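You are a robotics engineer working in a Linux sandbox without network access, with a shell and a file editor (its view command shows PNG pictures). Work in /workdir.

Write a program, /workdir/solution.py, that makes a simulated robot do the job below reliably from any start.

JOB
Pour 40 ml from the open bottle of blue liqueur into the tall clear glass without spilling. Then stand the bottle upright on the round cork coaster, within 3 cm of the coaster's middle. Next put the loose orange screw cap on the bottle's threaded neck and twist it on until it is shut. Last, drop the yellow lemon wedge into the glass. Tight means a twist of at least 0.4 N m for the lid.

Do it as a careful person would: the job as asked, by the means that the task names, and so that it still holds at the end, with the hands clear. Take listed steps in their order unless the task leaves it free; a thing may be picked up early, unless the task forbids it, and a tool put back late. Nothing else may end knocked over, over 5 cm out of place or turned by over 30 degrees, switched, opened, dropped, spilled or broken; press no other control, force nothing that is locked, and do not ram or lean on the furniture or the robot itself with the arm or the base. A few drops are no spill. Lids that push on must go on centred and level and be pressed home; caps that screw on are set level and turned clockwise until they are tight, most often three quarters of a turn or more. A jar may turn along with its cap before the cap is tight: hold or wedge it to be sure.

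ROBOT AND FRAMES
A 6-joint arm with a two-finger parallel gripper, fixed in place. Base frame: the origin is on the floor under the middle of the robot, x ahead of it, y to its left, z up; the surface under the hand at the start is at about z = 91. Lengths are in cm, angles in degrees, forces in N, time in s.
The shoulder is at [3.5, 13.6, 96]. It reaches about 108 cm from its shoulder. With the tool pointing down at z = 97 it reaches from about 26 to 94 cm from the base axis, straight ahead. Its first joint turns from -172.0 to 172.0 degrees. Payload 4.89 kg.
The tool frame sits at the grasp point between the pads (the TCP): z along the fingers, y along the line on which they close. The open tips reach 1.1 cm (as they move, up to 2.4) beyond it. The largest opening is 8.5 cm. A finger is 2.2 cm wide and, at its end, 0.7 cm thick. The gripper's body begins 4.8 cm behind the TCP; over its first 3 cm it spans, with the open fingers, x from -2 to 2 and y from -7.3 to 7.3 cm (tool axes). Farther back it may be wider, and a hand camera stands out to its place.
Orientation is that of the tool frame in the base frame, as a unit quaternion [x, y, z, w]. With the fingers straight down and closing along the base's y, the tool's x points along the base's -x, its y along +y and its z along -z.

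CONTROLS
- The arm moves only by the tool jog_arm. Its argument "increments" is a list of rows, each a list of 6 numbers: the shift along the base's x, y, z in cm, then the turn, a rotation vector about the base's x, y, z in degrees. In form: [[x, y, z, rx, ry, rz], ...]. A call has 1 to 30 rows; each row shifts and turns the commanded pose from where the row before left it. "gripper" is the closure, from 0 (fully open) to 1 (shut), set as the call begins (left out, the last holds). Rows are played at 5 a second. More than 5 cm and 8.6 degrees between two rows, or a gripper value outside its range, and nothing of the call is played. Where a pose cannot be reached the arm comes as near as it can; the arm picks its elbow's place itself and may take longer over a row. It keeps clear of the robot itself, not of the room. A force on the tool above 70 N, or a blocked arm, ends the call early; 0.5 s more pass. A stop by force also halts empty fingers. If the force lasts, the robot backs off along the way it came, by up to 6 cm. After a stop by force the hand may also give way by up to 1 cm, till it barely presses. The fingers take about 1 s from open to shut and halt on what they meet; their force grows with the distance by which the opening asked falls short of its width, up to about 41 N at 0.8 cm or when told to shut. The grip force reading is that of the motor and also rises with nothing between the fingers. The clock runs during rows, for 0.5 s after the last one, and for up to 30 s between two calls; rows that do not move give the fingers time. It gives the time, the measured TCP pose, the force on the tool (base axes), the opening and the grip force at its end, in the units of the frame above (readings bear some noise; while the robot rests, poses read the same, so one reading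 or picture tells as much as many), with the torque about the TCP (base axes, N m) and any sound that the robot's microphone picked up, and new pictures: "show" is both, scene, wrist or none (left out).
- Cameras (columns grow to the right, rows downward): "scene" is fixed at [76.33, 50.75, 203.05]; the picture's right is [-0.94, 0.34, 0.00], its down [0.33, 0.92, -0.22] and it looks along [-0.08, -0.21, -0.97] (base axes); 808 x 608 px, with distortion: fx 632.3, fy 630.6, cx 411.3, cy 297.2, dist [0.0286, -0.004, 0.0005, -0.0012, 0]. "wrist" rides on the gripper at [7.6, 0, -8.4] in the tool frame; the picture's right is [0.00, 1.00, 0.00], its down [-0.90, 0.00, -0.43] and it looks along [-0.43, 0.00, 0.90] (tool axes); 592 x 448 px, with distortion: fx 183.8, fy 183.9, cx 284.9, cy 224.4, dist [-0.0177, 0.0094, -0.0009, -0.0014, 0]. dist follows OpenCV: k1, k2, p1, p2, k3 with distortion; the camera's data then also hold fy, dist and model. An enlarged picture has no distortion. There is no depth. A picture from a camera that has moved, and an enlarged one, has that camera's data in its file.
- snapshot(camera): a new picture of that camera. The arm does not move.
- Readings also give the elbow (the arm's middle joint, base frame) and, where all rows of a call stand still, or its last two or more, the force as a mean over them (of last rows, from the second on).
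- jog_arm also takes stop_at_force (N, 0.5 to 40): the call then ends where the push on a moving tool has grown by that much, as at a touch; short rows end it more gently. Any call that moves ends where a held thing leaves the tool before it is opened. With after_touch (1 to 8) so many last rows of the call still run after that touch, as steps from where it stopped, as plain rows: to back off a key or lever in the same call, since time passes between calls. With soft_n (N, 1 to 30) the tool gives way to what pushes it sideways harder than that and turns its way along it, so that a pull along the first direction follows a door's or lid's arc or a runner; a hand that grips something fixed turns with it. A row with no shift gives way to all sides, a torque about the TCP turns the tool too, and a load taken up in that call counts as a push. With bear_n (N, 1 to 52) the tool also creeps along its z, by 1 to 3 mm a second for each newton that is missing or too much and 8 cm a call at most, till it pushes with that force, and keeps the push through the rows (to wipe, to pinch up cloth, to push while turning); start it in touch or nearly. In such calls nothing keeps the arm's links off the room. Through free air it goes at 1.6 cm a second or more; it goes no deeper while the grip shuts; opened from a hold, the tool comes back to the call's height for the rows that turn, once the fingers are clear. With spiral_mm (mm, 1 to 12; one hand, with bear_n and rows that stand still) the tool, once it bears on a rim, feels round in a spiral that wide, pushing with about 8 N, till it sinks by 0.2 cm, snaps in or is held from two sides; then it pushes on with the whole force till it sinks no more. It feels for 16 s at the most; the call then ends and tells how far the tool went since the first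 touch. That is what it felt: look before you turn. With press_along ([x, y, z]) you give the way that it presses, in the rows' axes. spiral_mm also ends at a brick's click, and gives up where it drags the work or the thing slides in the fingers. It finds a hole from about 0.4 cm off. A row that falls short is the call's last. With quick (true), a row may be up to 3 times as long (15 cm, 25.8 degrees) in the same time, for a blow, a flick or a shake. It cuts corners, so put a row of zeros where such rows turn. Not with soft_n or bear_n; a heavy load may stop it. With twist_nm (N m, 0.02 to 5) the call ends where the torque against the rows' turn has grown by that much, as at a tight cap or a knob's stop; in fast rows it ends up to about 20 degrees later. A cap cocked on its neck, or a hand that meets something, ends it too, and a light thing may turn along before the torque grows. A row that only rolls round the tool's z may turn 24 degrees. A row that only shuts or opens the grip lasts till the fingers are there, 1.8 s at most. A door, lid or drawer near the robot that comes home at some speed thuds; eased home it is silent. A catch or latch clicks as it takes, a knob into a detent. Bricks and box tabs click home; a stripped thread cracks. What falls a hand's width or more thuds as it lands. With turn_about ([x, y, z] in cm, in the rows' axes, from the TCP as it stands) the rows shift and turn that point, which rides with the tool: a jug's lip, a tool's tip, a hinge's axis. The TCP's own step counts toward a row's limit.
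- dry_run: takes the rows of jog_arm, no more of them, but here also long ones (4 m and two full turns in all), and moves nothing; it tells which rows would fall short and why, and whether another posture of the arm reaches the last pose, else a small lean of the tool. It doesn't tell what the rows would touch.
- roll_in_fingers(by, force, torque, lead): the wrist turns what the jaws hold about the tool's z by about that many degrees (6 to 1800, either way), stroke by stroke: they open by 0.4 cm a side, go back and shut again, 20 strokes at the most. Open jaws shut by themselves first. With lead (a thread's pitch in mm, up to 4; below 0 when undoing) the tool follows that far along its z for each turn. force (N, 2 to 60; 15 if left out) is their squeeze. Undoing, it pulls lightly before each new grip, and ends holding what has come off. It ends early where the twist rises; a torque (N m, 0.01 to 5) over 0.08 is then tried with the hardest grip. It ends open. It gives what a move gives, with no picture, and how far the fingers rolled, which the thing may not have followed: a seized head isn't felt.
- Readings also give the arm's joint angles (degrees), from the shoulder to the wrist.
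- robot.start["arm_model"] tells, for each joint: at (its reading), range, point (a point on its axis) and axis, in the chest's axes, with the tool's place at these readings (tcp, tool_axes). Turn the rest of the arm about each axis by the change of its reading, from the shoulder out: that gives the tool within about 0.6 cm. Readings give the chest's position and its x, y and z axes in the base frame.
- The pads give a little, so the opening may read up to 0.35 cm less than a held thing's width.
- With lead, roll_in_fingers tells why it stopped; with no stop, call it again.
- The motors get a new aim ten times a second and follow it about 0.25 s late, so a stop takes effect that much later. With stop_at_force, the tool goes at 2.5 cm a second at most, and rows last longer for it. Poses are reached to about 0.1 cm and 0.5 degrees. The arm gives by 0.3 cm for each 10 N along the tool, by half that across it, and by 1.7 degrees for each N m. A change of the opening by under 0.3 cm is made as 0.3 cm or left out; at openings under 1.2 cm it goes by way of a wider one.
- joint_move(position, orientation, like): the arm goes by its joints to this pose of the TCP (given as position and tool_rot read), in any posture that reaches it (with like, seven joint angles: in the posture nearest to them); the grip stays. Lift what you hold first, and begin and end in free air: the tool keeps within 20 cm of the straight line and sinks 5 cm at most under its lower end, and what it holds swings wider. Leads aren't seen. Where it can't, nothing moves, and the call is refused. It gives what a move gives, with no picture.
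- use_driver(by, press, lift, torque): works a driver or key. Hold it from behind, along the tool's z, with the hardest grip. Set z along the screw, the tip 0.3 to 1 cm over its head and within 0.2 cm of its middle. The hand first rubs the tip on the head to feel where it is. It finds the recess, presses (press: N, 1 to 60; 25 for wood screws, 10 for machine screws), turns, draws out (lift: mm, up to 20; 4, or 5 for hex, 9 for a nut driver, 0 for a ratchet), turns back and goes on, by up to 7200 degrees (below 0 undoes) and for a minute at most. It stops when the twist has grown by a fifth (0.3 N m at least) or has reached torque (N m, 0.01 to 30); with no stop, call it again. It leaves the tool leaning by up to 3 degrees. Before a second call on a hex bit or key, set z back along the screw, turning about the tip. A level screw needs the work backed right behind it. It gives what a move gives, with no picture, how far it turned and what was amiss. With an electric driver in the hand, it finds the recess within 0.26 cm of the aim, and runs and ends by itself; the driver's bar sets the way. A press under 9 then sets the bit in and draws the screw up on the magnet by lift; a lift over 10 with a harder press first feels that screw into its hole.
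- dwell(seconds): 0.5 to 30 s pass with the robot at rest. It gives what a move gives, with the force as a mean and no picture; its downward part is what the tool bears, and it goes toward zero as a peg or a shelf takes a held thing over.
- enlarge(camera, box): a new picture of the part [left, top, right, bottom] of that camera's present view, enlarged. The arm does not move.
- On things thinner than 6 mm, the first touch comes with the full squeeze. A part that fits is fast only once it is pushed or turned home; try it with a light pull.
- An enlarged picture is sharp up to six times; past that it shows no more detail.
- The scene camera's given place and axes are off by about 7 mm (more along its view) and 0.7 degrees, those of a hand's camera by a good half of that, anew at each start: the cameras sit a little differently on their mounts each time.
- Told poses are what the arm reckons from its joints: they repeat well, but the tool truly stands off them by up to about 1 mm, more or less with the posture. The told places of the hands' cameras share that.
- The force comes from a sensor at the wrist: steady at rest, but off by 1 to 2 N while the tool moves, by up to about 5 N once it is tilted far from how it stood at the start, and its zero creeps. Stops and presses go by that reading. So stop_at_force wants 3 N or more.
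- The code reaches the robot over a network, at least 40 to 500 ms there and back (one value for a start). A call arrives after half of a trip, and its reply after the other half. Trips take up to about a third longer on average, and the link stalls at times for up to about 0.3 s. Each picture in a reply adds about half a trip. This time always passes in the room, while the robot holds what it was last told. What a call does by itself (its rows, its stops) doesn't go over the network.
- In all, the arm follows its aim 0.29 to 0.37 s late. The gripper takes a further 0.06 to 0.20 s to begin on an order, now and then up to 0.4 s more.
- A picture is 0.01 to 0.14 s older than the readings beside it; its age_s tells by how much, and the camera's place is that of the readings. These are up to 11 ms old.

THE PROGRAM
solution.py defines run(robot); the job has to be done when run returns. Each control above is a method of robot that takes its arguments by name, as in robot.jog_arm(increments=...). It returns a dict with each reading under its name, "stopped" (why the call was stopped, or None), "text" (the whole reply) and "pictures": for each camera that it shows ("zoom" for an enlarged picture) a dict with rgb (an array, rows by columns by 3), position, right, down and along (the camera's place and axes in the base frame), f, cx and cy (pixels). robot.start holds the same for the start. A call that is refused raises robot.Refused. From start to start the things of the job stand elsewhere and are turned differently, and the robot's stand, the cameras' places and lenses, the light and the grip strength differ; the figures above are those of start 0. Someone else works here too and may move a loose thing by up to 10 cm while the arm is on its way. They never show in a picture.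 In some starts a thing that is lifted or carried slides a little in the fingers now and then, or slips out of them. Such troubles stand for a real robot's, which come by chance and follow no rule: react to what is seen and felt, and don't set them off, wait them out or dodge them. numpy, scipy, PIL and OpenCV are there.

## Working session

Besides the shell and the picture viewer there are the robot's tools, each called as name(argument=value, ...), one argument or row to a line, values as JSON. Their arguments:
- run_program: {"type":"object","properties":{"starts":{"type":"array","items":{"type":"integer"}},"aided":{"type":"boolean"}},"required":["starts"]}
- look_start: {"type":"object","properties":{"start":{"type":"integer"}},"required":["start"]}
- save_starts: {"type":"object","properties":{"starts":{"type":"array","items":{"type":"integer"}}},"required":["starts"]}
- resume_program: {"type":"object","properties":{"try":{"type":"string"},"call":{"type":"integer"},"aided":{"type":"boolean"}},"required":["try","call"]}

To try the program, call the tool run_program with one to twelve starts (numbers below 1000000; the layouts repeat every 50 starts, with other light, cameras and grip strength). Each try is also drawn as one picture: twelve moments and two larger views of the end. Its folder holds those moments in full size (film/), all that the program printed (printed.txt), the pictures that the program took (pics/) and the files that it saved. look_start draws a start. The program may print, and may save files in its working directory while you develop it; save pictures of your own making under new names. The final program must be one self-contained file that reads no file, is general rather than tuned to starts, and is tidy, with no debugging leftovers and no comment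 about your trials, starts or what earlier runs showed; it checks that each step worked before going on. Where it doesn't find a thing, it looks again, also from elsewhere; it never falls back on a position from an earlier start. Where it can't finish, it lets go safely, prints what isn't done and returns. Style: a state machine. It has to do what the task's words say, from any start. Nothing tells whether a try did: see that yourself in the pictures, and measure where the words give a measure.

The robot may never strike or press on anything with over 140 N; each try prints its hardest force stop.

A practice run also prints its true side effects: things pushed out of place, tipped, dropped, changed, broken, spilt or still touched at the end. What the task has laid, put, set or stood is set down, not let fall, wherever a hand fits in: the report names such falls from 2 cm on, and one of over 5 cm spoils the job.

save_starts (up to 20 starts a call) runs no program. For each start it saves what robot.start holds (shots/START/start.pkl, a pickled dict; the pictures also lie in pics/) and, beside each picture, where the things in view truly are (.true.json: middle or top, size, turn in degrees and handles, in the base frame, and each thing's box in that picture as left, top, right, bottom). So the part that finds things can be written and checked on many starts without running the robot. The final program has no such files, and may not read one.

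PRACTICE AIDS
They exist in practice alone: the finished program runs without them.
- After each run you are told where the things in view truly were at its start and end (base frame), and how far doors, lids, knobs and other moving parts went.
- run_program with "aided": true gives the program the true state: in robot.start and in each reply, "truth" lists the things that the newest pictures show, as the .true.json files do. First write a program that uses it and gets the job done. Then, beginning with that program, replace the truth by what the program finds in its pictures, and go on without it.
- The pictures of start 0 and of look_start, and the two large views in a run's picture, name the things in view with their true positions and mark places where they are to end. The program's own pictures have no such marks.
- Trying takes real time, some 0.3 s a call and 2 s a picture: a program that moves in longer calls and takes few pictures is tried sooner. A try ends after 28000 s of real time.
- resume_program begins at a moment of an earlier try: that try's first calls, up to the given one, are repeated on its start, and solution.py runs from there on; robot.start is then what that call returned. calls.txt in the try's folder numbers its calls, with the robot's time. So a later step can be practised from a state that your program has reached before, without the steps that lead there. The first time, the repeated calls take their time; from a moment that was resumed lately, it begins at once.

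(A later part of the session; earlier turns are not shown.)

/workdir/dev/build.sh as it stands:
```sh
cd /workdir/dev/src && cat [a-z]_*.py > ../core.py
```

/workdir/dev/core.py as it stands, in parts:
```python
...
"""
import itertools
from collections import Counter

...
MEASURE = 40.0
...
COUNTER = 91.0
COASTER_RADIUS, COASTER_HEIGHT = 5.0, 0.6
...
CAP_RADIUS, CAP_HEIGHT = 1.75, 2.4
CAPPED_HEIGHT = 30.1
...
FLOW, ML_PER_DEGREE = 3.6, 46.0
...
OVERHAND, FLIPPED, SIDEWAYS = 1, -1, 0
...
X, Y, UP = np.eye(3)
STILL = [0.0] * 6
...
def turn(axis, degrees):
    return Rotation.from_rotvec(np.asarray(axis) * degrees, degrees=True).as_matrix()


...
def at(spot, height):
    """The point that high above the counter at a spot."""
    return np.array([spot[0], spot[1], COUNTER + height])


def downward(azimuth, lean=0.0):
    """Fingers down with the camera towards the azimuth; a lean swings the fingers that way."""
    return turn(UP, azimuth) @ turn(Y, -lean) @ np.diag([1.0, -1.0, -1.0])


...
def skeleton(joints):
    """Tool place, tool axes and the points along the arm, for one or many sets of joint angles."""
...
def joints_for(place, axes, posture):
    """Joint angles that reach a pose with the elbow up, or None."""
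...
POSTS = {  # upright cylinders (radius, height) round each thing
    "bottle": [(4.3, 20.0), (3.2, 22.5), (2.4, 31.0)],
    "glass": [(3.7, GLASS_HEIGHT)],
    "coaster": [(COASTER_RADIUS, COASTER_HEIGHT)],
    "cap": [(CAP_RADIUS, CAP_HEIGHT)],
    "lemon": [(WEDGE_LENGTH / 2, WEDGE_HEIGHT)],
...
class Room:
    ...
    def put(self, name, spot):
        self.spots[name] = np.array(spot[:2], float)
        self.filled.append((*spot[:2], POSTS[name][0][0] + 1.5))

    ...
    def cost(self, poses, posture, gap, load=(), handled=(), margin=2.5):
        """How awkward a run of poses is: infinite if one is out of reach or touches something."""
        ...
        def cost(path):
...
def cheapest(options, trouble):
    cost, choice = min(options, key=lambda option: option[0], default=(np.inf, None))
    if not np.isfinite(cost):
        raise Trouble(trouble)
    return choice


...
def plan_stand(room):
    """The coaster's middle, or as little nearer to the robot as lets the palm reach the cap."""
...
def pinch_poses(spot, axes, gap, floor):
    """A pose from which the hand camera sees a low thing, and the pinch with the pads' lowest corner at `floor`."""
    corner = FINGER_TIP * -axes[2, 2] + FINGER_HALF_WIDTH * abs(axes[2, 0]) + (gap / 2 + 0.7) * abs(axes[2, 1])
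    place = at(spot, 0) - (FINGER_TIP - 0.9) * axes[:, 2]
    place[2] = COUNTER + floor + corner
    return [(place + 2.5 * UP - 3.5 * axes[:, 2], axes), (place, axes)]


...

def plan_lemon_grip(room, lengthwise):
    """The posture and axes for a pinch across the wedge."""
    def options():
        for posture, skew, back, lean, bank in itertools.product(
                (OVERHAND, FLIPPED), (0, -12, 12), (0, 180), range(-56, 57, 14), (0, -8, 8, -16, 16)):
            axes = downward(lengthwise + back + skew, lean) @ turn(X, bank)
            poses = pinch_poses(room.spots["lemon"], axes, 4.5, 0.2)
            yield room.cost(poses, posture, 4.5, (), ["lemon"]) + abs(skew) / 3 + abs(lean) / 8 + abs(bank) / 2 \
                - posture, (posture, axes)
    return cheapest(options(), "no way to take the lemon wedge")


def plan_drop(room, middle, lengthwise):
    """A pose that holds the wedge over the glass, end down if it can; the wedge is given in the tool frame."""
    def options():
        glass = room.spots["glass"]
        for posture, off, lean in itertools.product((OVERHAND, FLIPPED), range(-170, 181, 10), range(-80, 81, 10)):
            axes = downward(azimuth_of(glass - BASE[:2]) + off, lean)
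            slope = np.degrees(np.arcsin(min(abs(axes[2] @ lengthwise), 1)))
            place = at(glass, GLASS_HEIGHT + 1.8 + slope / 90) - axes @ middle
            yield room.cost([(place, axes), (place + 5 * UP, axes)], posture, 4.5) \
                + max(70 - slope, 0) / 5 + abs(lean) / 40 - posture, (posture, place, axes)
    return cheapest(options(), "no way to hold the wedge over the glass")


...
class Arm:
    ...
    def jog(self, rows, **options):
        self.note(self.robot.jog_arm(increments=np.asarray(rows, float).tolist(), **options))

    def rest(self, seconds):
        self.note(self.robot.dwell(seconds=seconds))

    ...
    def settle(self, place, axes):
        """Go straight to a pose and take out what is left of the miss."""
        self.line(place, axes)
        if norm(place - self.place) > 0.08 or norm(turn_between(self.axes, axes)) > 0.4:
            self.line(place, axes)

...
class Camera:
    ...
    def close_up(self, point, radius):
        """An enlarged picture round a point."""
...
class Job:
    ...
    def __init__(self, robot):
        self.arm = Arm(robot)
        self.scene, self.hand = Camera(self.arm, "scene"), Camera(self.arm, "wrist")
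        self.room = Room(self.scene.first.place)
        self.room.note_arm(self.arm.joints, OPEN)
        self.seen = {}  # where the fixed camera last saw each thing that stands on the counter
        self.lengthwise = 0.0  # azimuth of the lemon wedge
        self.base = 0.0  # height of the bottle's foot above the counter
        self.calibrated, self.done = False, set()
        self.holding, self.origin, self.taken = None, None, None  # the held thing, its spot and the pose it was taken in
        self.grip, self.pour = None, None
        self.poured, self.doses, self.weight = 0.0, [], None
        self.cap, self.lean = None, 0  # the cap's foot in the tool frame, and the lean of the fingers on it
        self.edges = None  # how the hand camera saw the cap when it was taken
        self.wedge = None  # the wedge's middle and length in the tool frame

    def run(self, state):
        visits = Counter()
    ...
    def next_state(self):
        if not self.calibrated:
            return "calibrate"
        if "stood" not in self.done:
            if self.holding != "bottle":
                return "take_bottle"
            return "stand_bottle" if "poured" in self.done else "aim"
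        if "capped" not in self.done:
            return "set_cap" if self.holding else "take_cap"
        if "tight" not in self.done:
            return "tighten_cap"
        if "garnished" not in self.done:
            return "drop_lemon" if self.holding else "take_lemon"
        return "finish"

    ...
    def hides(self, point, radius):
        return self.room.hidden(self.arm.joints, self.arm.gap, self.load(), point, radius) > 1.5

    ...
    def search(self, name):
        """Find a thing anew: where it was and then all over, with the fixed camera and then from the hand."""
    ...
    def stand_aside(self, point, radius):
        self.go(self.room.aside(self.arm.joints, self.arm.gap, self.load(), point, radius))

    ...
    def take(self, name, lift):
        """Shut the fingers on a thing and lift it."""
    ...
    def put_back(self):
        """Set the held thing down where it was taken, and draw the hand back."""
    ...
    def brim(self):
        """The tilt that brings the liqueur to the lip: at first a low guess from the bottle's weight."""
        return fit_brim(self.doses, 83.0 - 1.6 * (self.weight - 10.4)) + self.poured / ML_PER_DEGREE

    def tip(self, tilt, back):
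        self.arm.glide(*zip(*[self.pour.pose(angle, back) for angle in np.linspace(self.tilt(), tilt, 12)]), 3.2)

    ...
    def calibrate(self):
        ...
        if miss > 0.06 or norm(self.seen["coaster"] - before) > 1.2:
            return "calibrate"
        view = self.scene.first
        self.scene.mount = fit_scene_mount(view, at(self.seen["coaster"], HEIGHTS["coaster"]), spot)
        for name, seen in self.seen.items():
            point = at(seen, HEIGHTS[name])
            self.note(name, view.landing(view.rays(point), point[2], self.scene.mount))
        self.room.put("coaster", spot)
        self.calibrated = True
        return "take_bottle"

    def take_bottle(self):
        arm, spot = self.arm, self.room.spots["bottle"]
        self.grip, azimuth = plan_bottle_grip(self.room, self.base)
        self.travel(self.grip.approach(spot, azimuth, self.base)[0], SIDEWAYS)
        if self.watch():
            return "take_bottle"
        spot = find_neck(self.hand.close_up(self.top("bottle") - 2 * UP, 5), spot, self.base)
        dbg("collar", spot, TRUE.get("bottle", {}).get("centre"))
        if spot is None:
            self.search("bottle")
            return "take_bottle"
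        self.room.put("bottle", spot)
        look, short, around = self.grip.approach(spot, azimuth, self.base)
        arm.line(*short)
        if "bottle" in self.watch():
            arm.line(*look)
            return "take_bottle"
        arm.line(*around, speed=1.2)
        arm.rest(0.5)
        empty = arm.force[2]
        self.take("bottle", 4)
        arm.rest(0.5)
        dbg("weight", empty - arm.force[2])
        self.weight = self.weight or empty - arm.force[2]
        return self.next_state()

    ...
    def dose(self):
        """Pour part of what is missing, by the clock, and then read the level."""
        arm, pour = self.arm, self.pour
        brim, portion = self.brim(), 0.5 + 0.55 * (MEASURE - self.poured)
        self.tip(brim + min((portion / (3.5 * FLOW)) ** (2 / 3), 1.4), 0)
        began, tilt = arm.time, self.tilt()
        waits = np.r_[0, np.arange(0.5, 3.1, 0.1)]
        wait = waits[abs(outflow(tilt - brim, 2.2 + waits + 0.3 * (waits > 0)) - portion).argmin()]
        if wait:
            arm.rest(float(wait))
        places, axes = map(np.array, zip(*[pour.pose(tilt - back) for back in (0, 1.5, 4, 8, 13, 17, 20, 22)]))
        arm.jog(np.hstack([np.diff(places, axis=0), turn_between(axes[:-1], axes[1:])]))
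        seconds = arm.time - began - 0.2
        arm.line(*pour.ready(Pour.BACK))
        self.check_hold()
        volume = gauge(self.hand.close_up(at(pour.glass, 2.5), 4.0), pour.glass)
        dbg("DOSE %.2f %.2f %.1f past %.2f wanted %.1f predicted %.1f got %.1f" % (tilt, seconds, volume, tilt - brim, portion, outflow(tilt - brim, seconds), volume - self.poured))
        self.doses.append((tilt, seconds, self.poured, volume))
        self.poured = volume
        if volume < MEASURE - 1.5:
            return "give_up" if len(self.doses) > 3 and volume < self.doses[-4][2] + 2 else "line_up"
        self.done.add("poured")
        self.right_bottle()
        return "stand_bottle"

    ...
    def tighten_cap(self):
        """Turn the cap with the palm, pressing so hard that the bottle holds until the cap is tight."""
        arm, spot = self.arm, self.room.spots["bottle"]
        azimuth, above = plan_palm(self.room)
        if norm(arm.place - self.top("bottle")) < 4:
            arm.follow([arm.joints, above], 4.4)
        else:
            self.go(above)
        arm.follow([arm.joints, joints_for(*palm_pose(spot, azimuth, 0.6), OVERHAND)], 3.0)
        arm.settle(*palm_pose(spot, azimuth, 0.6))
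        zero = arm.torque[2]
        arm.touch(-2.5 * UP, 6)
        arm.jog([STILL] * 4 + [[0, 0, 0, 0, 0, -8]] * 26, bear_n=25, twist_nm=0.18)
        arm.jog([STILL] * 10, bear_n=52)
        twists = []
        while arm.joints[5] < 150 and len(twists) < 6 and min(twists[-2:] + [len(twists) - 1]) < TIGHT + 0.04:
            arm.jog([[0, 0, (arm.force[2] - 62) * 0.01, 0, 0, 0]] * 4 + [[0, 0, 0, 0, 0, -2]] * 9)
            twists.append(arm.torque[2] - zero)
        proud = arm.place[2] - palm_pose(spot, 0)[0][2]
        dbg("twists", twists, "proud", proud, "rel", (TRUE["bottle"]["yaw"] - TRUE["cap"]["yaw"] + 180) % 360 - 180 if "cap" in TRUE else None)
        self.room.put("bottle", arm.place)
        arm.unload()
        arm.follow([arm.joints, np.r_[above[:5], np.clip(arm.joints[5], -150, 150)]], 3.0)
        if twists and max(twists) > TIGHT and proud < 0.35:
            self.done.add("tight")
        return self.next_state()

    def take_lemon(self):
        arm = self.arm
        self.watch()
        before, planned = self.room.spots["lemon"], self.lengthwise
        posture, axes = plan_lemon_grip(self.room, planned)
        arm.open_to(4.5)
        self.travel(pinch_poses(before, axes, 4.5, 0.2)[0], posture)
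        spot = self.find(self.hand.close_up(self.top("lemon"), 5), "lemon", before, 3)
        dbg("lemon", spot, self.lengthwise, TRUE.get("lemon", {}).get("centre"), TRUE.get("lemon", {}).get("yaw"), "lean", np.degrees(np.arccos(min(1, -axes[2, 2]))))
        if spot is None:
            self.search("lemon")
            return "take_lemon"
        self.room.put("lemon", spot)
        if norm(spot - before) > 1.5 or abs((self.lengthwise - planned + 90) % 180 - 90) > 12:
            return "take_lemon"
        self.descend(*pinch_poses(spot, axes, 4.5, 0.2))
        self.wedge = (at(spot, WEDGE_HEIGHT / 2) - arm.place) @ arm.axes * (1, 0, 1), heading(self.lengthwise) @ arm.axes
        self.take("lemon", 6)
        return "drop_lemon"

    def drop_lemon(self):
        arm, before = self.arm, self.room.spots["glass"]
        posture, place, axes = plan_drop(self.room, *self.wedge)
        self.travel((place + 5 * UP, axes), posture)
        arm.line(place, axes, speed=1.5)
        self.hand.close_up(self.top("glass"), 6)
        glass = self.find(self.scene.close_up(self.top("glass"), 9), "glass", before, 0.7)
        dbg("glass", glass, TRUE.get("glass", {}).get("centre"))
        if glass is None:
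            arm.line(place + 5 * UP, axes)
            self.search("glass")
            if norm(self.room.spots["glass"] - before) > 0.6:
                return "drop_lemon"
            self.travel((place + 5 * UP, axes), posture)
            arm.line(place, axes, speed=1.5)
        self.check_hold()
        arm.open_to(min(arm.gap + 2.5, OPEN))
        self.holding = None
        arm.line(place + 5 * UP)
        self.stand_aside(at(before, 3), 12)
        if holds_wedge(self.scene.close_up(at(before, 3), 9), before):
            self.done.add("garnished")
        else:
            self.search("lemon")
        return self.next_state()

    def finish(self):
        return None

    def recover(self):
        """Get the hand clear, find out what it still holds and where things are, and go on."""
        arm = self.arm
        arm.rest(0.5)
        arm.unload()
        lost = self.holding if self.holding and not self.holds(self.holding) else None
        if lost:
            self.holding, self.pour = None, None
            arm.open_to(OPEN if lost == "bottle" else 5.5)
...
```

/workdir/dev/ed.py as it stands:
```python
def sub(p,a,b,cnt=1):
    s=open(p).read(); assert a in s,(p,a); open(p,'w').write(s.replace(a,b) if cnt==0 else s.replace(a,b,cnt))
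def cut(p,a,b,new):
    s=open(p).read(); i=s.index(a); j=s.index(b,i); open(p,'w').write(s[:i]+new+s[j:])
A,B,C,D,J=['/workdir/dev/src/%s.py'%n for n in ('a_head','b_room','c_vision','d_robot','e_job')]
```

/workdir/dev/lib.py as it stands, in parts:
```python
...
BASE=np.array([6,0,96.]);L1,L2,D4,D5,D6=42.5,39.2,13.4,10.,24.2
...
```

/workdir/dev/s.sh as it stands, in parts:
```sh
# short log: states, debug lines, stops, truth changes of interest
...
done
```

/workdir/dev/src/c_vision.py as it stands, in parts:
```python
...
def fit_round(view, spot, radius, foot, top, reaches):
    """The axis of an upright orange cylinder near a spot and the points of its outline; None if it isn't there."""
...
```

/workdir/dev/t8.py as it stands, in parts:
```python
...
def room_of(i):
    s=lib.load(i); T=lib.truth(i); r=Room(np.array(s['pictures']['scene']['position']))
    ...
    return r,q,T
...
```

```bash
cd /workdir; grep -h "DOSE\|weight\|^==" runs/0{3[0-9],4[0-9]}_*/log.txt /dev/null | wc -l; for d in runs/0{3[2-9],4[0-9]}_*; do if grep -q DOSE $d/log.txt; then echo $d $(grep weight $d/log.txt | cut -c1-18); grep DOSE $d/log.txt; fi; done
```

```text
52
runs/037_start4 > weight 10.21
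   > DOSE tilt 85.07 brim 83.20 wait 14 seconds 4.00 predicted 30.7 got 13.3 volume 13.3 past 1.01
   > DOSE tilt 85.41 brim 84.35 wait 20 seconds 5.30 predicted 17.4 got 23.5 volume 36.7 past 1.32
   > DOSE tilt 85.36 brim 84.62 wait 2 seconds 1.60 predicted 3.9 got 7.7 volume 44.4 past 1.18
runs/039_start7 > weight 10.9
   > DOSE 83.34 5.60 0.0 past 1.14 wanted 22.5 predicted 18.1 got 0.0
   > DOSE 84.77 5.90 26.0 past 1.45 wanted 22.5 predicted 25.8 got 26.0
   > DOSE 84.42 5.50 32.7 past 0.55 wanted 8.2 predicted 6.5 got 6.6
   > DOSE 84.60 3.30 36.7 past 0.59 wanted 4.5 predicted 4.7 got 4.1
   > DOSE 84.34 5.60 38.8 past 0.22 wanted 2.3 predicted 1.8 got 2.0
runs/039_start8 > weight 9.28
   > DOSE 85.71 5.50 2.6 past 0.92 wanted 22.5 predicted 13.3 got 2.6
   > DOSE 87.19 3.30 0.0 past 1.70 wanted 21.1 predicted 20.9 got -2.6
   > DOSE 88.49 5.40 1.0 past 1.35 wanted 22.5 predicted 22.2 got 1.0
   > DOSE 89.50 5.50 2.0 past 1.15 wanted 21.9 predicted 17.9 got 1.0
   > DOSE 90.33 5.60 1.0 past 0.98 wanted 21.4 predicted 14.5 got -1.0
   > DOSE 91.91 3.90 3.6 past 1.60 wanted 21.9 predicted 21.9 got 2.6
   > DOSE 93.10 4.10 4.6 past 1.49 wanted 20.5 predicted 20.6 got 1.0
   > DOSE 94.08 5.40 6.6 past 1.20 wanted 20.0 predicted 18.9 got 2.0
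   > DOSE 94.11 5.50 8.2 past 1.19 wanted 18.9 predicted 18.9 got 1.5
   > DOSE 94.18 4.80 7.1 past 1.23 wanted 18.0 predicted 17.9 got -1.0
   > DOSE 94.25 4.50 5.6 past 1.32 wanted 18.6 predicted 18.7 got -1.5
   > DOSE 93.94 5.50 2.6 past 1.04 wanted 19.4 predicted 15.7 got -3.1
   > DOSE 94.32 4.20 6.1 past 1.49 wanted 21.1 predicted 21.0 got 3.6
   > DOSE 94.03 5.50 3.6 past 1.12 wanted 19.1 predicted 17.3 got -2.6
   > DOSE 94.34 4.10 1.0 past 1.49 wanted 20.5 predicted 20.6 got -2.6
   > DOSE 93.80 5.50 8.2 past 1.00 wanted 21.9 predicted 14.9 got 7.1
runs/041_start18 > weight 9.49
   > DOSE 85.74 5.80 4.6 past 1.28 wanted 22.5 predicted 21.7 got 4.6
   > DOSE 86.77 5.10 27.0 past 1.35 wanted 20.0 predicted 21.2 got 22.5
   > DOSE 86.73 3.50 33.2 past 0.87 wanted 7.6 predicted 8.5 got 6.1
   > DOSE 86.58 3.70 37.8 past 0.54 wanted 4.3 predicted 4.6 got 4.6
   > DOSE 86.66 2.10 40.3 past 0.52 wanted 1.7 predicted 2.6 got 2.6
runs/041_start31 > weight 10.69
   > DOSE 83.94 5.00 0.0 past 1.40 wanted 22.5 predicted 22.0 got 0.0
   > DOSE 85.29 5.30 25.5 past 1.37 wanted 22.5 predicted 22.2 got 25.5
runs/041_start8 > weight 9.59
   > DOSE 85.64 5.50 0.0 past 1.34 wanted 22.5 predicted 22.2 got 0.0
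   > DOSE 87.01 5.30 17.4 past 1.39 wanted 22.5 predicted 22.6 got 17.4
   > DOSE 86.86 5.50 26.0 past 0.63 wanted 13.0 predicted 7.8 got 8.7
   > DOSE 86.91 5.50 30.6 past 0.51 wanted 8.2 predicted 5.8 got 4.6
   > DOSE 87.02 5.60 37.3 past 0.50 wanted 5.7 predicted 5.7 got 6.6
   > DOSE 86.62 5.50 38.8 past -0.02 wanted 2.0 predicted 0.0 got 1.5
runs/041_start9 > weight 11.459
   > DOSE 82.55 6.00 1.0 past 1.25 wanted 22.5 predicted 21.4 got 1.0
   > DOSE 83.88 5.20 39.3 past 1.45 wanted 21.9 predicted 23.8 got 38.3
```

```bash
cd /workdir/dev; python - <<'E'
from ed import *
sub(J,'''brim, portion = self.brim(), 0.5 + 0.55 * (MEASURE - self.poured)
        self.tip(brim + min((portion / (3.5 * FLOW)) ** (2 / 3), 1.4), 0)''','''brim, portion = self.brim(), min(0.8 + 0.48 * (MEASURE - self.poured), 14.0)
        self.tip(brim + (portion / (3.5 * FLOW)) ** (2 / 3), 0)''')
sub(J,'''        if volume < MEASURE - 1.5:
            return "give_up" if len(self.doses) > 3 and volume < self.doses[-4][2] + 2 else "line_up"
''','''        stalled = len(self.doses) > 4 and volume < self.doses[-5][2] + 2
        if volume < MEASURE - (3.0 if stalled else 1.3):
            return "give_up" if stalled else "line_up"
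''')
sub(J,'''        arm.jog([STILL] * 10, bear_n=52)
''','''        arm.jog([STILL] * 10, bear_n=52)
        arm.rest(0.5)
''')
sub(J,'(arm.force[2] - 62) * 0.01,','(arm.force[2] - 61) * 0.009,')
E
sh build.sh; cat t8.py
```

```text
import sys,time,pickle; sys.path.insert(0,'/workdir/dev')
import lib; from core import *
np.set_printoptions(precision=1,suppress=True,linewidth=200)
L=pickle.load(open('/workdir/dev/low.pkl','rb'))
def room_of(i):
    s=lib.load(i); T=lib.truth(i); r=Room(np.array(s['pictures']['scene']['position']))
    for n,m in (('bottle','blue curacao bottle'),('glass','tall glass'),('coaster','coaster'),('lemon','lemon wedge')): r.put(n,T[m]['centre'])
    for n in ('cap','lime'): r.put(n,L[i].get(n,L[(i+50)%100].get(n)))
    r.edges=turn(UP,L[i]['edge'])[:2,:2]; q=lib.q6(s); r.note_arm(q,OPEN)
    return r,q,T
PATHS=[]
if __name__=='__main__':
  for i in map(int,sys.argv[1:]) if sys.argv[1:] else range(50):
    r,q,T=room_of(i); out=[i]; t0=time.time()
    def rt(pose,posture,gap,load=(),up=False):
        global q
        g=joints_for(*pose,posture); path=r.route(q,g,gap,load,up); J=between(path,2.5); c,p=r.clearance(J,gap,load); q=g; PATHS.append((i,len(out),path))
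        A=skeleton(J)[1]; tl=np.degrees(np.arccos(np.clip(A[:,2]@A[0,2],-1,1))).max()*up
        return '%.0f/%.0f'%(c.min(),p.max())+('t%.0f'%tl if tl>3 else '')
    try:
        places,az=plan_calibration(r); out+=['cal %.0f'%(places[1][2]-91),rt((places[0],downward(az)),1,OPEN)]; q=joints_for(places[0],downward(az-180),1)
        g=r.aside(q,OPEN,(),at(r.spots['coaster'],0),8); out+=['h%.0f'%r.hidden(g,OPEN,(),at(r.spots['coaster'],0),8)]; q=g
        grip,az=plan_bottle_grip(r,0); P=grip.approach(r.spots['bottle'],az,0)
        out+=['|B %g %g %.0f'%(grip.height,grip.pitch,az-azimuth_of(r.spots['bottle']-BASE[:2])),rt(P[0],0,OPEN)]
        PATHS.append((i,'grip',[joints_for(*p,0) for p in P])); q=joints_for(*grip.pose(r.spots['bottle'],az,5),0); del r.spots['bottle']
        pour=plan_pour(r,grip,84); out+=['|P %.0f %d h%.0f'%(pour.azimuth-azimuth_of(r.spots['glass']-BASE[:2]),pour.side,r.hidden(joints_for(*pour.ready(),0),7.3,(),at(pour.glass,17),4)),rt(pour.pose(0,16),0,7.3,grip.load(),True)]
        PATHS.append((i,'pour',[joints_for(*p,0) for p in [pour.pose(a,16) for a in (0,20,40,62)]+[pour.pose(a) for a in (62,75,89)]]))
        spot=plan_stand(r); az=cheapest(hold_options(r,spot,0.6,grip),'stand'); P=grip.approach(spot,az,0.6)
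        out+=['|S %.0f'%(az-azimuth_of(spot-BASE[:2])),rt(grip.pose(spot,az,4.6),0,7.3,grip.load(),True)]
        r.put('bottle',spot); q=joints_for(*P[0],0)
        post,az,lean=plan_cap_grip(r); _,az2,stroke=plan_screwing(r,lean)
        out+=['|C %d %d %d'%(post,lean,stroke),rt(pinch_poses(r.spots['cap'],downward(az,lean),5.5,0.5)[0],post,5.5)]; del r.spots['cap']
        out+=[rt((at(spot,35),downward(az2,lean)),1,3.5,SMALL_LOAD)]
        post,axes=plan_lemon_grip(r,T['lemon wedge']['yaw']); gap=4.5
        out+=['|L %d %.0f'%(post,np.degrees(np.arccos(min(1,-axes[2,2])))),rt(pinch_poses(r.spots['lemon'],axes,gap,0.2)[0],post,gap)]; del r.spots['lemon']
        lw=heading(T['lemon wedge']['yaw'])@axes
        post,place,ax=plan_drop(r,np.array([0,0,1.5]),lw); out+=['|D %d %.0f'%(post,np.degrees(np.arcsin(abs(ax[2]@lw)))),rt((place+5*UP,ax),post,3,SMALL_LOAD)]
    except Trouble as t: out+=['TROUBLE',t]
    print(*out,'t%.0f'%(time.time()-t0),flush=True)
  pickle.dump(PATHS,open('/workdir/dev/paths%s.pkl'%sys.argv[1],'wb'))
```

```bash
cd /workdir/dev; nproc; cat > t10.py <<'E'
from t8 import *
def lc(room,lengthwise):
    best=(np.inf,0,0,0,0)
    for posture, skew, back, lean, bank in itertools.product((OVERHAND, FLIPPED), (0, -12, 12), (0, 180), range(-56, 57, 14), (0, -8, 8, -16, 16)):
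        axes = downward(lengthwise + back + skew, lean) @ turn(X, bank)
        poses = pinch_poses(room.spots["lemon"], axes, 4.5, 0.2)
        c=room.cost(poses, posture, 4.5, (), ["lemon"]) + abs(skew) / 3 + abs(lean) / 8 + abs(bank) / 2 - posture
        best=min(best,(c,posture,skew,lean,bank))
    return '%.1f p%d s%d l%d b%d'%best,best[0]
for i in range(50):
    r,q,T=room_of(i); y=T['lemon wedge']['yaw']; a,ca=lc(r,y); d0={k:round(norm(v-r.spots['lemon'])) for k,v in r.spots.items() if k!='lemon' and norm(v-r.spots['lemon'])<14}
    r.put('bottle',plan_stand(r)); del r.spots['cap']; b,cb=lc(r,y)
    if cb>2.5: print(i,'now',a,'| later',b,d0,'r%.0f'%norm(r.spots['lemon']-BASE[:2]),flush=True)
E
time python t10.py
```

```text
2
0 now 10.9 p1 s0 l-42 b-8 | later 10.9 p1 s0 l-42 b-8 {} r97
1 now 3.6 p1 s0 l-14 b0 | later 3.6 p1 s0 l-14 b0 {} r69
2 now 2.5 p1 s0 l0 b0 | later 2.5 p1 s0 l0 b0 {} r53
3 now 2.5 p1 s0 l0 b0 | later 2.5 p1 s0 l0 b0 {'cap': 13} r70
4 now 3.6 p1 s0 l-14 b0 | later 2.5 p1 s0 l0 b0 {} r69
5 now 2.5 p1 s0 l0 b0 | later 2.5 p1 s0 l0 b0 {} r72
6 now 2.5 p1 s0 l0 b0 | later 2.5 p1 s0 l0 b0 {} r76
7 now 4.9 p1 s0 l-28 b0 | later inf p-1 s-12 l-56 b-16 {'glass': 9} r92
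8 now 4.0 p1 s0 l-14 b0 | later 4.0 p1 s0 l-14 b0 {'lime': 6} r89
9 now 3.6 p1 s0 l-14 b0 | later 3.6 p1 s0 l-14 b0 {} r87
10 now 6.1 p1 s0 l0 b0 | later 6.1 p1 s0 l0 b0 {'glass': 13} r83
11 now 2.5 p1 s0 l0 b0 | later 2.5 p1 s0 l0 b0 {'cap': 11} r60
12 now 3.3 p1 s0 l0 b0 | later 4.9 p1 s0 l-28 b0 {'glass': 14} r87
13 now 2.5 p1 s0 l0 b0 | later 2.5 p1 s0 l0 b0 {} r81
14 now 2.5 p1 s0 l0 b0 | later 2.5 p1 s0 l0 b0 {'cap': 11} r73
15 now 3.6 p1 s0 l-14 b0 | later 4.2 p1 s0 l0 b0 {'cap': 10} r58
16 now 8.3 p1 s0 l0 b0 | later 8.3 p1 s0 l0 b0 {'lime': 9} r85
17 now 2.5 p1 s0 l0 b0 | later 2.5 p1 s0 l0 b0 {'cap': 7} r70
18 now 7.8 p1 s0 l-14 b0 | later 7.8 p1 s0 l-14 b0 {} r69
19 now 2.5 p1 s0 l0 b0 | later 2.5 p1 s0 l0 b0 {'glass': 12, 'cap': 11} r65
20 now 3.6 p1 s0 l-14 b0 | later 3.6 p1 s0 l-14 b0 {} r79
21 now 3.6 p1 s0 l-14 b0 | later 3.6 p1 s0 l-14 b0 {'lime': 12} r83
22 now 5.7 p1 s0 l28 b0 | later 15.4 p1 s12 l14 b16 {} r94
23 now 3.6 p1 s0 l-14 b0 | later 4.9 p1 s0 l-28 b0 {'lime': 12} r91
24 now 3.6 p1 s0 l-14 b0 | later 3.6 p1 s0 l-14 b0 {} r88
25 now 3.6 p1 s0 l-14 b0 | later 3.6 p1 s0 l-14 b0 {} r82
26 now 3.6 p1 s0 l-14 b0 | later 3.6 p1 s0 l-14 b0 {} r80
27 now 2.5 p1 s0 l0 b0 | later 2.5 p1 s0 l0 b0 {} r73
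28 now 7.9 p1 s0 l14 b0 | later 7.9 p1 s0 l14 b0 {} r89
29 now 2.5 p1 s0 l0 b0 | later 7.7 p1 s0 l28 b0 {'glass': 14} r85
30 now 10.1 p1 s0 l-14 b-8 | later 10.1 p1 s0 l-14 b-8 {'glass': 10, 'lime': 11} r82
31 now 19.0 p1 s0 l-28 b16 | later 23.8 p1 s-12 l56 b0 {'lime': 9} r102
32 now 3.8 p1 s0 l0 b0 | later 3.8 p1 s0 l0 b0 {'glass': 8} r81
33 now 3.6 p1 s0 l-14 b0 | later 3.6 p1 s0 l-14 b0 {'coaster': 13, 'cap': 10, 'lime': 13} r73
34 now 2.5 p1 s0 l0 b0 | later 2.5 p1 s0 l0 b0 {'cap': 10} r70
35 now 2.5 p1 s0 l0 b0 | later 2.5 p1 s0 l0 b0 {'cap': 12} r63
36 now 2.5 p1 s0 l0 b0 | later 2.5 p1 s0 l0 b0 {'lime': 8} r84
37 now 4.5 p1 s0 l-14 b0 | later 4.5 p1 s0 l-14 b0 {} r81
38 now 8.5 p1 s0 l0 b0 | later 8.5 p1 s0 l0 b0 {} r78
39 now 2.5 p1 s0 l0 b0 | later 2.5 p1 s0 l0 b0 {} r62
40 now 2.5 p1 s0 l0 b0 | later 2.5 p1 s0 l0 b0 {} r75
41 now 3.6 p1 s0 l-14 b0 | later 4.9 p1 s0 l-28 b0 {'lime': 8} r85
42 now 3.6 p1 s0 l-14 b0 | later 3.6 p1 s0 l-14 b0 {} r85
43 now 8.6 p1 s0 l0 b0 | later 8.6 p1 s0 l0 b0 {} r71
44 now 2.5 p1 s0 l0 b0 | later 2.5 p1 s0 l0 b0 {} r66
45 now 2.5 p1 s0 l0 b0 | later 3.6 p1 s0 l-14 b0 {'cap': 12} r58
46 now 2.5 p1 s0 l0 b0 | later 2.5 p1 s0 l0 b0 {} r62
47 now 4.9 p1 s0 l-28 b0 | later 4.9 p1 s0 l-28 b0 {'lime': 10} r75
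48 now 2.5 p1 s0 l0 b0 | later 2.5 p1 s0 l0 b0 {} r81
49 now 8.6 p1 s0 l0 b0 | later 8.6 p1 s0 l0 b0 {} r82
real	0m12.382s
user	0m12.494s
sys	0m0.056s
```

```bash
cd /workdir/dev; python - <<'E'
from ed import *
sub(A,'import itertools\n','import copy\nimport itertools\n')
cut(B,'def plan_lemon_grip','def plan_drop','''def lemon_grips(room, spot, lengthwise):
    """Costs, with the posture and axes, of pinches across a wedge at a spot."""
    for posture, skew, back, lean, bank in itertools.product(
            (OVERHAND, FLIPPED), (0, -12, 12, -24, 24), (0, 180), range(-56, 57, 14), (0, -8, 8, -16, 16)):
        axes = downward(lengthwise + back + skew, lean) @ turn(X, bank)
        yield room.cost(pinch_poses(spot, axes, 4.5, 0.2), posture, 4.5, (), ["lemon"]) \\
            + (skew / 6) ** 2 + abs(lean) / 8 + abs(bank) / 2 - posture, (posture, axes)


def plan_refuge(room, lengthwise):
    """A spot to lay the wedge at first if the bottle, once on the coaster, would be in the way; else None."""
    later = copy.copy(room)
    later.spots = {**room.spots, "bottle": plan_stand(room)}
    now, then = (min(cost for cost, _ in lemon_grips(stage, room.spots["lemon"], lengthwise)) for stage in (room, later))
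    if then < 12 or then < now + 3 or not np.isfinite(now):
        return None

    def options():
        for first, second in itertools.permutations(room.spots.values(), 2):
            for spot in ((first + second) / 2, (3 * first + second) / 4):
                free = min(norm(spot - other) - POSTS[name][0][0] - POSTS[name][0][1] / 4
                           for stage in (room, later) for name, other in stage.spots.items())
                yield abs(norm(spot - BASE[:2]) - 65) / 10 - min(free, 10), spot
    return cheapest(options(), "no spot for the wedge")


def plan_laying(room, spot, held):
    """Joint angles that lay the wedge at a spot as it lay when the hand took it with the axes `held`."""
    def options():
        for posture, angle in itertools.product((OVERHAND, FLIPPED), range(-180, 180, 15)):
            poses = pinch_poses(spot, turn(UP, angle) @ held, 4.5, 0.2)
            yield room.cost(poses, posture, 4.5) + abs(angle) / 90 - posture, joints_for(*poses[1], posture)
    return cheapest(options(), "no way to lay the wedge down")


''')
sub(J,'posture, axes = plan_lemon_grip(self.room, planned)','posture, axes = cheapest(lemon_grips(self.room, before, planned), "no way to take the lemon wedge")')
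sub(J,'''        self.take("lemon", 6)
        return "drop_lemon"
''','''        self.take("lemon", 6)
        return self.next_state()

    def shift_lemon(self):
        self.taken, self.origin = plan_laying(self.room, self.refuge, skeleton(self.taken)[1]), self.refuge
        self.put_back()
        self.refuge = None
        return "take_bottle"
''')
sub(J,'''        self.calibrated = True
        return "take_bottle"
''','''        self.calibrated, self.refuge = True, plan_refuge(self.room, self.lengthwise)
        dbg("refuge", self.refuge)
        return self.next_state()
''')
sub(J,'''            return "calibrate"
        if "stood" not in self.done:
''','''            return "calibrate"
        if self.refuge is not None:
            return "shift_lemon" if self.holding else "take_lemon"
        if "stood" not in self.done:
''')
sub(J,'''        self.wedge = None  # the wedge's middle and length in the tool frame
''','''        self.wedge = None  # the wedge's middle and length in the tool frame
        self.refuge = None  # where the wedge has to be laid before the bottle is stood beside it
''')
sub(J,'''        self.room.put("bottle", spot)
        arm.settle(self.top("bottle") + 0.8''','''        self.room.put("bottle", spot)
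        if norm(spot - self.room.spots["coaster"]) > 2.8:
            self.done.discard("stood")
            self.base = 0.0
            self.put_back()
            self.search("coaster")
            return "take_bottle"
        arm.settle(self.top("bottle") + 0.8''')
sub(J,'''        self.hand.close_up(self.top("glass"), 6)
''','')
sub(J,'"glass", before, 0.7)','"glass", before, 0.8)')
sub(J,'''    def finish(self):
        return None
''','''    def finish(self):
        """With the hand clear, see that the capped bottle still stands on the coaster."""
        top = at(self.room.spots["bottle"], COASTER_HEIGHT + CAPPED_HEIGHT)
        if self.hides(top, 5):
            self.stand_aside(top, 10)
        cap = fit_round(self.scene.close_up(top, 8), top[:2], CAP_RADIUS, top[2] - COUNTER - CAP_HEIGHT,
                        top[2] - COUNTER, (1.4, 0.7))[0]
        dbg("end", cap, TRUE.get("cap", {}).get("centre"))
        if cap is None or norm(cap - self.room.spots["coaster"]) > 3:
            self.done.discard("stood")
''')
import re
s=open('t8.py').read().replace("plan_lemon_grip(r,T['lemon wedge']['yaw'])","cheapest(lemon_grips(r,r.spots['lemon'],T['lemon wedge']['yaw']),'lemon')"); open('t8.py','w').write(s)
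E
sh build.sh; cat > t10.py <<'E'
from t8 import *
for i in range(50):
    r,q,T=room_of(i); y=T['lemon wedge']['yaw']; t=time.time(); s=plan_refuge(r,y)
    if s is not None:
        c,(p,ax)=min(lemon_grips(r,r.spots['lemon'],y),key=lambda o:o[0]); old=r.spots.pop('lemon')
        j=plan_laying(r,s,ax); print(i,old,s,{k:round(norm(v-s)) for k,v in r.spots.items()},j,c,np.degrees(np.arccos(-ax[2,2])),time.time()-t)
E
python t10.py
```

```text
7 [96.  17.4] [90.3  6.3] {'bottle': 35, 'glass': 21, 'coaster': 14, 'cap': 25, 'lime': 8} [  0.6  44.6  67.7 133.9 108.2  38.1] 4.905582463119862 27.999999999999996 0.34992122650146484
22 [96.9 23.4] [77.4 10.1] {'bottle': 41, 'glass': 34, 'coaster': 19, 'cap': 16, 'lime': 16} [   2.4   28.3   96.5  149.2  104.1 -151.7] 5.658273706533096 28.000000000000007 0.34890151023864746
31 [105.7  19.2] [76.5 20.9] {'bottle': 32, 'glass': 18, 'coaster': 29, 'cap': 14, 'lime': 23} [  1.2  26.6 101.  156.8  76.4 -50.2] 18.960149239561407 31.924710876962596 0.22029900550842285
```

run_program(
  starts=[107,131,122,117,128,148],
  aided=true,
)

```text
start 107: the program ran to its end; ended at 412 s after 203 calls; force stops 0; side effects: none; picture: runs/042_start107/film.png
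truly, at the start (base frame, cm): blue curacao bottle middle [57.2, 16.9, 105.9], turned -141.0 degrees; tall glass middle [103.3, 22.7, 98.5], turned -70.0 degrees; coaster middle [78.1, 13.0, 91.3], turned 168.0 degrees; lemon wedge middle [96.0, 17.4, 91.9], turned -26.0 degrees
truly, at the end (base frame, cm): blue curacao bottle middle [77.7, 12.9, 106.5], turned -158.0 degrees; tall glass middle [103.3, 22.7, 98.5], turned -70.0 degrees; coaster middle [78.0, 13.0, 91.3], turned 164.0 degrees; lemon wedge middle [90.5, 6.1, 91.9], turned -29.0 degrees; lid middle [77.7, 12.9, 120.5], turned -39.0 degrees
truly, parts that move: top bar sink unit drawer slides from 0 (shut) to 475 (open) mm: 0 at the start, 0 to 0 on the way, 0 at the end; second bar sink unit drawer slides from 0 (shut) to 475 (open) mm: 0 at the start, 0 to 0 on the way, 0 at the end
take_bottle: the bottle is not in the fingers
take_lemon: the lemon is not in the fingers
take_lemon: the lemon is not in the fingers
take_lemon: the lemon is not in the fingers
take_lemon: the lemon is not in the fingers
take_lemon: the lemon is not in the fingers
Not done: drop the lemon wedge into the glass

start 131: the program ran to its end; ended at 394 s after 196 calls; force stops 0; side effects: none; picture: runs/042_start131/film.png
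truly, at the start (base frame, cm): blue curacao bottle middle [65.5, 51.0, 105.9], turned 86.0 degrees; tall glass middle [93.3, 26.2, 98.5], turned -81.0 degrees; coaster middle [47.4, 22.7, 91.3], turned -162.0 degrees; lemon wedge middle [105.7, 19.2, 91.9], turned 59.0 degrees
truly, at the end (base frame, cm): blue curacao bottle middle [46.8, 22.7, 106.5], turned 121.0 degrees; tall glass middle [93.3, 26.2, 98.5], turned -81.0 degrees; coaster middle [47.4, 22.7, 91.3], turned -165.0 degrees; lime wedge middle [98.8, 13.8, 91.9], turned -135.0 degrees
truly, parts that move: top bar sink unit drawer slides from 0 (shut) to 475 (open) mm: 0 at the start, 0 to 0 on the way, 0 at the end; second bar sink unit drawer slides from 0 (shut) to 475 (open) mm: 0 at the start, 0 to 0 on the way, 0 at the end
take_lemon: the lemon is not in the fingers
take_lemon: the lemon is not in the fingers
take_lemon: the lemon is not in the fingers
take_bottle: the bottle is not in the fingers
Done, with 40 ml in the glass.

start 122: the program ran to its end; ended at 340 s after 153 calls; force stops 0; side effects: none; picture: runs/042_start122/film.png
truly, at the start (base frame, cm): blue curacao bottle middle [43.3, 32.7, 105.9], turned 64.0 degrees; tall glass middle [97.6, 37.7, 98.5], turned 128.0 degrees; coaster middle [81.9, 28.9, 91.3], turned -173.0 degrees; lemon wedge middle [96.9, 23.4, 91.9], turned 151.0 degrees
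truly, at the end (base frame, cm): blue curacao bottle middle [79.1, 27.7, 106.5], turned 32.0 degrees; tall glass middle [97.6, 37.7, 98.5], turned 128.0 degrees; coaster middle [82.1, 28.2, 91.3], turned 173.0 degrees; lid middle [79.1, 27.7, 120.5], turned -67.0 degrees
truly, parts that move: top bar sink unit drawer slides from 0 (shut) to 475 (open) mm: 0 at the start, 0 to 0 on the way, 0 at the end; second bar sink unit drawer slides from 0 (shut) to 475 (open) mm: 0 at the start, 0 to 0 on the way, 0 at the end
take_bottle: the bottle is not in the fingers
Not done: stand the bottle on the coaster

start 117: the program ran to its end; ended at 284 s after 135 calls; force stops 0; side effects: none; picture: runs/042_start117/film.png
truly, at the start (base frame, cm): blue curacao bottle middle [60.9, 57.3, 105.9], turned -3.0 degrees; tall glass middle [81.5, 38.7, 98.5], turned -83.0 degrees; coaster middle [68.7, 46.6, 91.3], turned -41.0 degrees; lemon wedge middle [74.5, 14.5, 91.9], turned -170.0 degrees
truly, at the end (base frame, cm): blue curacao bottle middle [68.0, 46.3, 106.5], turned -66.0 degrees; tall glass middle [81.5, 38.7, 98.5], turned -83.0 degrees; coaster middle [68.7, 46.6, 91.3], turned -47.0 degrees; lemon wedge middle [80.8, 38.0, 93.3], turned 60.0 degrees; lid middle [68.0, 46.3, 120.5], turned -57.0 degrees
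truly, parts that move: top bar sink unit drawer slides from 0 (shut) to 475 (open) mm: 0 at the start, 0 to 0 on the way, 0 at the end; second bar sink unit drawer slides from 0 (shut) to 475 (open) mm: 0 at the start, 0 to 0 on the way, 0 at the end
Done, with 42 ml in the glass.

start 128: the program ran to its end; ended at 349 s after 161 calls; force stops 1, the hardest at 70 N; side effects: spare blue tipped; picture: runs/042_start128/film.png
truly, at the start (base frame, cm): blue curacao bottle middle [46.6, 52.3, 105.9], turned 117.0 degrees; tall glass middle [91.2, 52.9, 98.5], turned 90.0 degrees; coaster middle [74.5, 41.9, 91.3], turned 33.0 degrees; lemon wedge middle [95.2, 4.7, 91.9], turned -139.0 degrees
truly, at the end (base frame, cm): blue curacao bottle middle [66.3, 21.0, 94.6], turned -25.0 degrees; tall glass middle [91.2, 52.9, 98.5], turned 90.0 degrees; coaster middle [74.5, 39.7, 91.3], turned 18.0 degrees
truly, parts that move: top bar sink unit drawer slides from 0 (shut) to 475 (open) mm: 0 at the start, 0 to 0 on the way, 0 at the end; second bar sink unit drawer slides from 0 (shut) to 475 (open) mm: 0 at the start, 0 to 0 on the way, 0 at the end; third bar sink unit drawer slides from 0 (shut) to 475 (open) mm: 0 at the start, 0 to 0 on the way, 0 at the end
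Done, with 40 ml in the glass.

start 148: the program ran to its end; ended at 316 s after 157 calls; force stops 0; side effects: none; picture: runs/042_start148/film.png
truly, at the start (base frame, cm): blue curacao bottle middle [54.3, 59.4, 105.9], turned 28.0 degrees; tall glass middle [98.9, 33.5, 98.5], turned 112.0 degrees; coaster middle [73.7, 40.2, 91.3], turned -66.0 degrees; lemon wedge middle [86.6, 10.3, 91.9], turned -8.0 degrees
truly, at the end (base frame, cm): blue curacao bottle middle [72.9, 39.6, 106.5], turned -20.0 degrees; tall glass middle [98.9, 33.5, 98.5], turned 112.0 degrees; coaster middle [73.6, 40.1, 91.3], turned -70.0 degrees; lid middle [72.9, 39.6, 120.5], turned -27.0 degrees; lime wedge middle [101.2, 16.2, 91.9], turned -135.0 degrees
truly, parts that move: top bar sink unit drawer slides from 0 (shut) to 475 (open) mm: 0 at the start, 0 to 0 on the way, 0 at the end; second bar sink unit drawer slides from 0 (shut) to 475 (open) mm: 0 at the start, 0 to 0 on the way, 0 at the end
Done, with 41 ml in the glass.
```

```bash
cd /workdir/dev; X='gauge\|line up\|STOP[0-9]\|search coaster\|found coaster' W=150 sh s.sh 042_107 042_131 | sed 's/@line_up [0-9]* @dose [0-9]* //'
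```

```text
== /workdir/runs/042_start107
@survey 0 @calibrate 0 > mount [ 0.21 -0.05 -0.33 -0.35 -0.39 -0.13] [78.18 13.03] 0.022 [78.1, 13.0, 91.3]
> refuge [90.46  6.34]
@take_lemon 11 > lemon [95.85 17.36] 154.567 [96.0, 17.4, 91.9] -26.0 lean 14.000
> HELD lemon [-0.09  0.14  1.99] tilt 2 call 20
@shift_lemon 20 @take_bottle 24 > collar [57.25 16.84] [57.2, 16.9, 105.9]
> MOVED bottle [ 57.2  16.9 105.9] [ 62.1  15.5 105.9] tilt 1 hand [57.19, 16.84, 103.06]
> TROUBLE the bottle is not in the fingers
@recover 34 > HELD bottle [2.84 0.34 6.05] tilt 0 call 35
> search bottle
> found bottle [63.29 15.05] [63.0, 15.1, 105.9]
> missed cap
@take_bottle 39 > missed cap
> collar [63.12 15.06] [63.0, 15.1, 105.9]
> missed cap
> HELD bottle [ 2.92  0.05 -0.14] tilt 0 call 48
> weight 10.84
@aim 49 > DOSE 83.36 4.80 8.2 past 1.06 wanted 14.0 predicted 14.5 got 8.2
> DOSE 83.72 5.60 20.4 past 0.89 wanted 14.0 predicted 12.7 got 12.2
> DOSE 83.87 5.60 27.6 past 0.75 wanted 10.2 predicted 10.1 got 7.1
> DOSE 83.94 5.10 35.7 past 0.61 wanted 6.8 predicted 7.0 got 8.2
> DOSE 83.94 3.10 36.7 past 0.45 wanted 2.9 predicted 3.0 got 1.0
> DOSE 83.70 5.60 40.3 past 0.17 wanted 2.4 predicted 1.2 got 3.6
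@stand_bottle 95 > coaster [78.06 12.92] [78.1, 13.0, 91.3]
> collar [77.86 12.83] [77.8, 12.9, 106.5]
@take_cap 102 > cap [67.99 18.47] [67.9, 18.4, 92.2]
> edges [-0.1   0.14]
> HELD cap [0.24 0.02 1.82] tilt 0 call 114
@set_cap 114 > edges [-0.07  0.11]
> collar [77.85 12.96] [77.8, 12.9, 106.5]
> sunk [ 0.06 -0.02  1.76] -10 160
> sunk [0.17 0.07 1.99]
@tighten_cap 123 > twists [(0.38), (0.449), (0.47)] proud -0.060 rel -119.0
@take_lemon 138 > lemon [90.38  6.03] 148.786 [90.5, 6.2, 91.9] -30.0 lean 15.999
> TROUBLE the lemon is not in the fingers
@recover 145 > HELD lemon [0.11 0.09 2.38] tilt 0 call 146
> search lemon
> found lemon [90.44  6.06] [90.5, 6.1, 91.9]
@take_lemon 151 > lemon [90.31  6.01] 151.397 [90.5, 6.1, 91.9] -29.0 lean 21.139
> TROUBLE the lemon is not in the fingers
@recover 158 > HELD lemon [-0.13  0.15  2.67] tilt 0 call 159
> search lemon
> found lemon [90.44  6.04] [90.5, 6.1, 91.9]
@take_lemon 164 > lemon [90.33  5.99] 151.257 [90.5, 6.1, 91.9] -29.0 lean 21.139
> TROUBLE the lemon is not in the fingers
@recover 171 > HELD lemon [-0.17  0.16  2.63] tilt 0 call 172
> search lemon
> found lemon [90.43  6.04] [90.5, 6.1, 91.9]
@take_lemon 177 > lemon [90.32  6.01] 151.492 [90.5, 6.1, 91.9] -29.0 lean 21.139
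> TROUBLE the lemon is not in the fingers
@recover 184 > HELD lemon [-0.21  0.16  2.68] tilt 0 call 185
> search lemon
> found lemon [90.45  6.04] [90.5, 6.1, 91.9]
@take_lemon 190 > lemon [90.36  6.  ] 151.505 [90.5, 6.1, 91.9] -29.0 lean 21.139
> TROUBLE the lemon is not in the fingers
@recover 197 > HELD lemon [-0.23  0.18  2.7 ] tilt 0 call 198
> search lemon
> found lemon [90.44  6.05] [90.5, 6.1, 91.9]
@give_up 203
== /workdir/runs/042_start131
@survey 0 @calibrate 0 > mount [ 0.24 -0.23 -0.07  0.12 -0.12 -0.11] [47.37 22.64] 0.015 [47.4, 22.7, 91.3]
> refuge [76.69 20.98]
@take_lemon 11 > lemon [105.65  18.98] 60.185 [105.7, 19.2, 91.9] 59.0 lean 31.924
> TROUBLE the lemon is not in the fingers
@recover 18 > HELD lemon [-0.4  -0.06  2.75] tilt 0 call 19
> search lemon
> found lemon [106.35  19.09] [106.1, 19.0, 91.9]
@take_lemon 24 > lemon [105.97  18.73] 62.161 [106.1, 19.0, 91.9] 61.0 lean 44.409
> TROUBLE the lemon is not in the fingers
@recover 31 > HELD lemon [-0.62 -0.05  2.66] tilt 0 call 32
> search lemon
> found lemon [106.67  18.88] [106.4, 18.8, 91.9]
@take_lemon 37 > lemon [106.27  18.53] 62.747 [106.4, 18.8, 91.9] 61.0 lean 44.409
> TROUBLE the lemon is not in the fingers
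@recover 44 > HELD lemon [-0.62 -0.    2.61] tilt 0 call 45
> search lemon
> found lemon [106.98  18.68] [106.7, 18.6, 91.9]
@take_lemon 50 > lemon [106.63  18.32] 58.124 [106.7, 18.6, 91.9] 57.0 lean 42.615
> HELD lemon [-0.32 -0.01  2.48] tilt 1 call 58
@shift_lemon 58 @take_bottle 62 > collar [65.51 50.9 ] [65.5, 51.0, 105.9]
> MOVED bottle [ 65.5  51.  105.9] [ 69.2  54.3 105.9] tilt 1 hand [65.43, 50.87, 103.06]
> TROUBLE the bottle is not in the fingers
@recover 72 > HELD bottle [ 2.97 -0.36  5.97] tilt 0 call 73
> search bottle
> found bottle [69.66 55.21] [69.9, 54.9, 105.9]
@take_bottle 77 > collar [69.83 54.83] [69.9, 54.9, 105.9]
> HELD bottle [ 2.85 -0.12  0.18] tilt 0 call 86
> weight 9.52
@aim 87 > DOSE 85.31 5.60 0.0 past 0.90 wanted 14.0 predicted 13.1 got 0.0
> DOSE 86.07 5.60 4.6 past 0.78 wanted 14.0 predicted 10.7 got 4.6
> DOSE 86.61 5.50 15.3 past 0.86 wanted 14.0 predicted 12.1 got 10.7
> DOSE 87.02 4.40 26.5 past 1.00 wanted 12.7 predicted 12.6 got 11.2
> DOSE 86.91 5.30 30.6 past 0.63 wanted 7.3 predicted 7.6 got 4.1
> DOSE 87.05 3.60 36.7 past 0.62 wanted 5.3 predicted 5.4 got 6.1
> DOSE 87.03 2.00 40.3 past 0.46 wanted 2.4 predicted 2.1 got 3.6
@stand_bottle 139 > coaster [47.39 22.61] [47.4, 22.7, 91.3]
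> collar [47.02 22.86] [47.0, 23.0, 106.5]
@take_cap 148 > cap [64.28 14.79] [64.3, 14.9, 92.2]
> edges [-0.11  0.04]
> HELD cap [-0.02  0.07  1.72] tilt 0 call 158
@set_cap 158 > edges [-0.21  0.21]
> collar [46.93 22.95] [47.0, 23.0, 106.5]
> sunk [-0.05 -0.07 -0.  ] 0 320
> sunk [-0.12  0.11  2.03]
@tighten_cap 167 > twists [(0.48), (0.55)] proud -0.109 rel 94.0
@take_lemon 179 > lemon [77.18 21.03] 51.411 [77.1, 21.2, 91.9] 50.0 lean 0.0
> HELD lemon [0.04 0.03 1.63] tilt 0 call 188
@drop_lemon 188 > glass [93.37 26.46] [93.3, 26.2, 98.5]
#192 j3 {gripper:0.5} t389.3 p[92.08,25.63,109.16] F[-1.17,1.35,-1.31] T[-0.03,-0.22,-0.16] g4.33 heard: thud  |lemon 92.3,26.2,93.3 y167 t129
> SLID lemon [-14.75  -0.38   5.85] tilt 129 call 192
> yellow 0.048
@finish 195 > end [46.26 22.48] [46.7, 22.7, 120.5]
```

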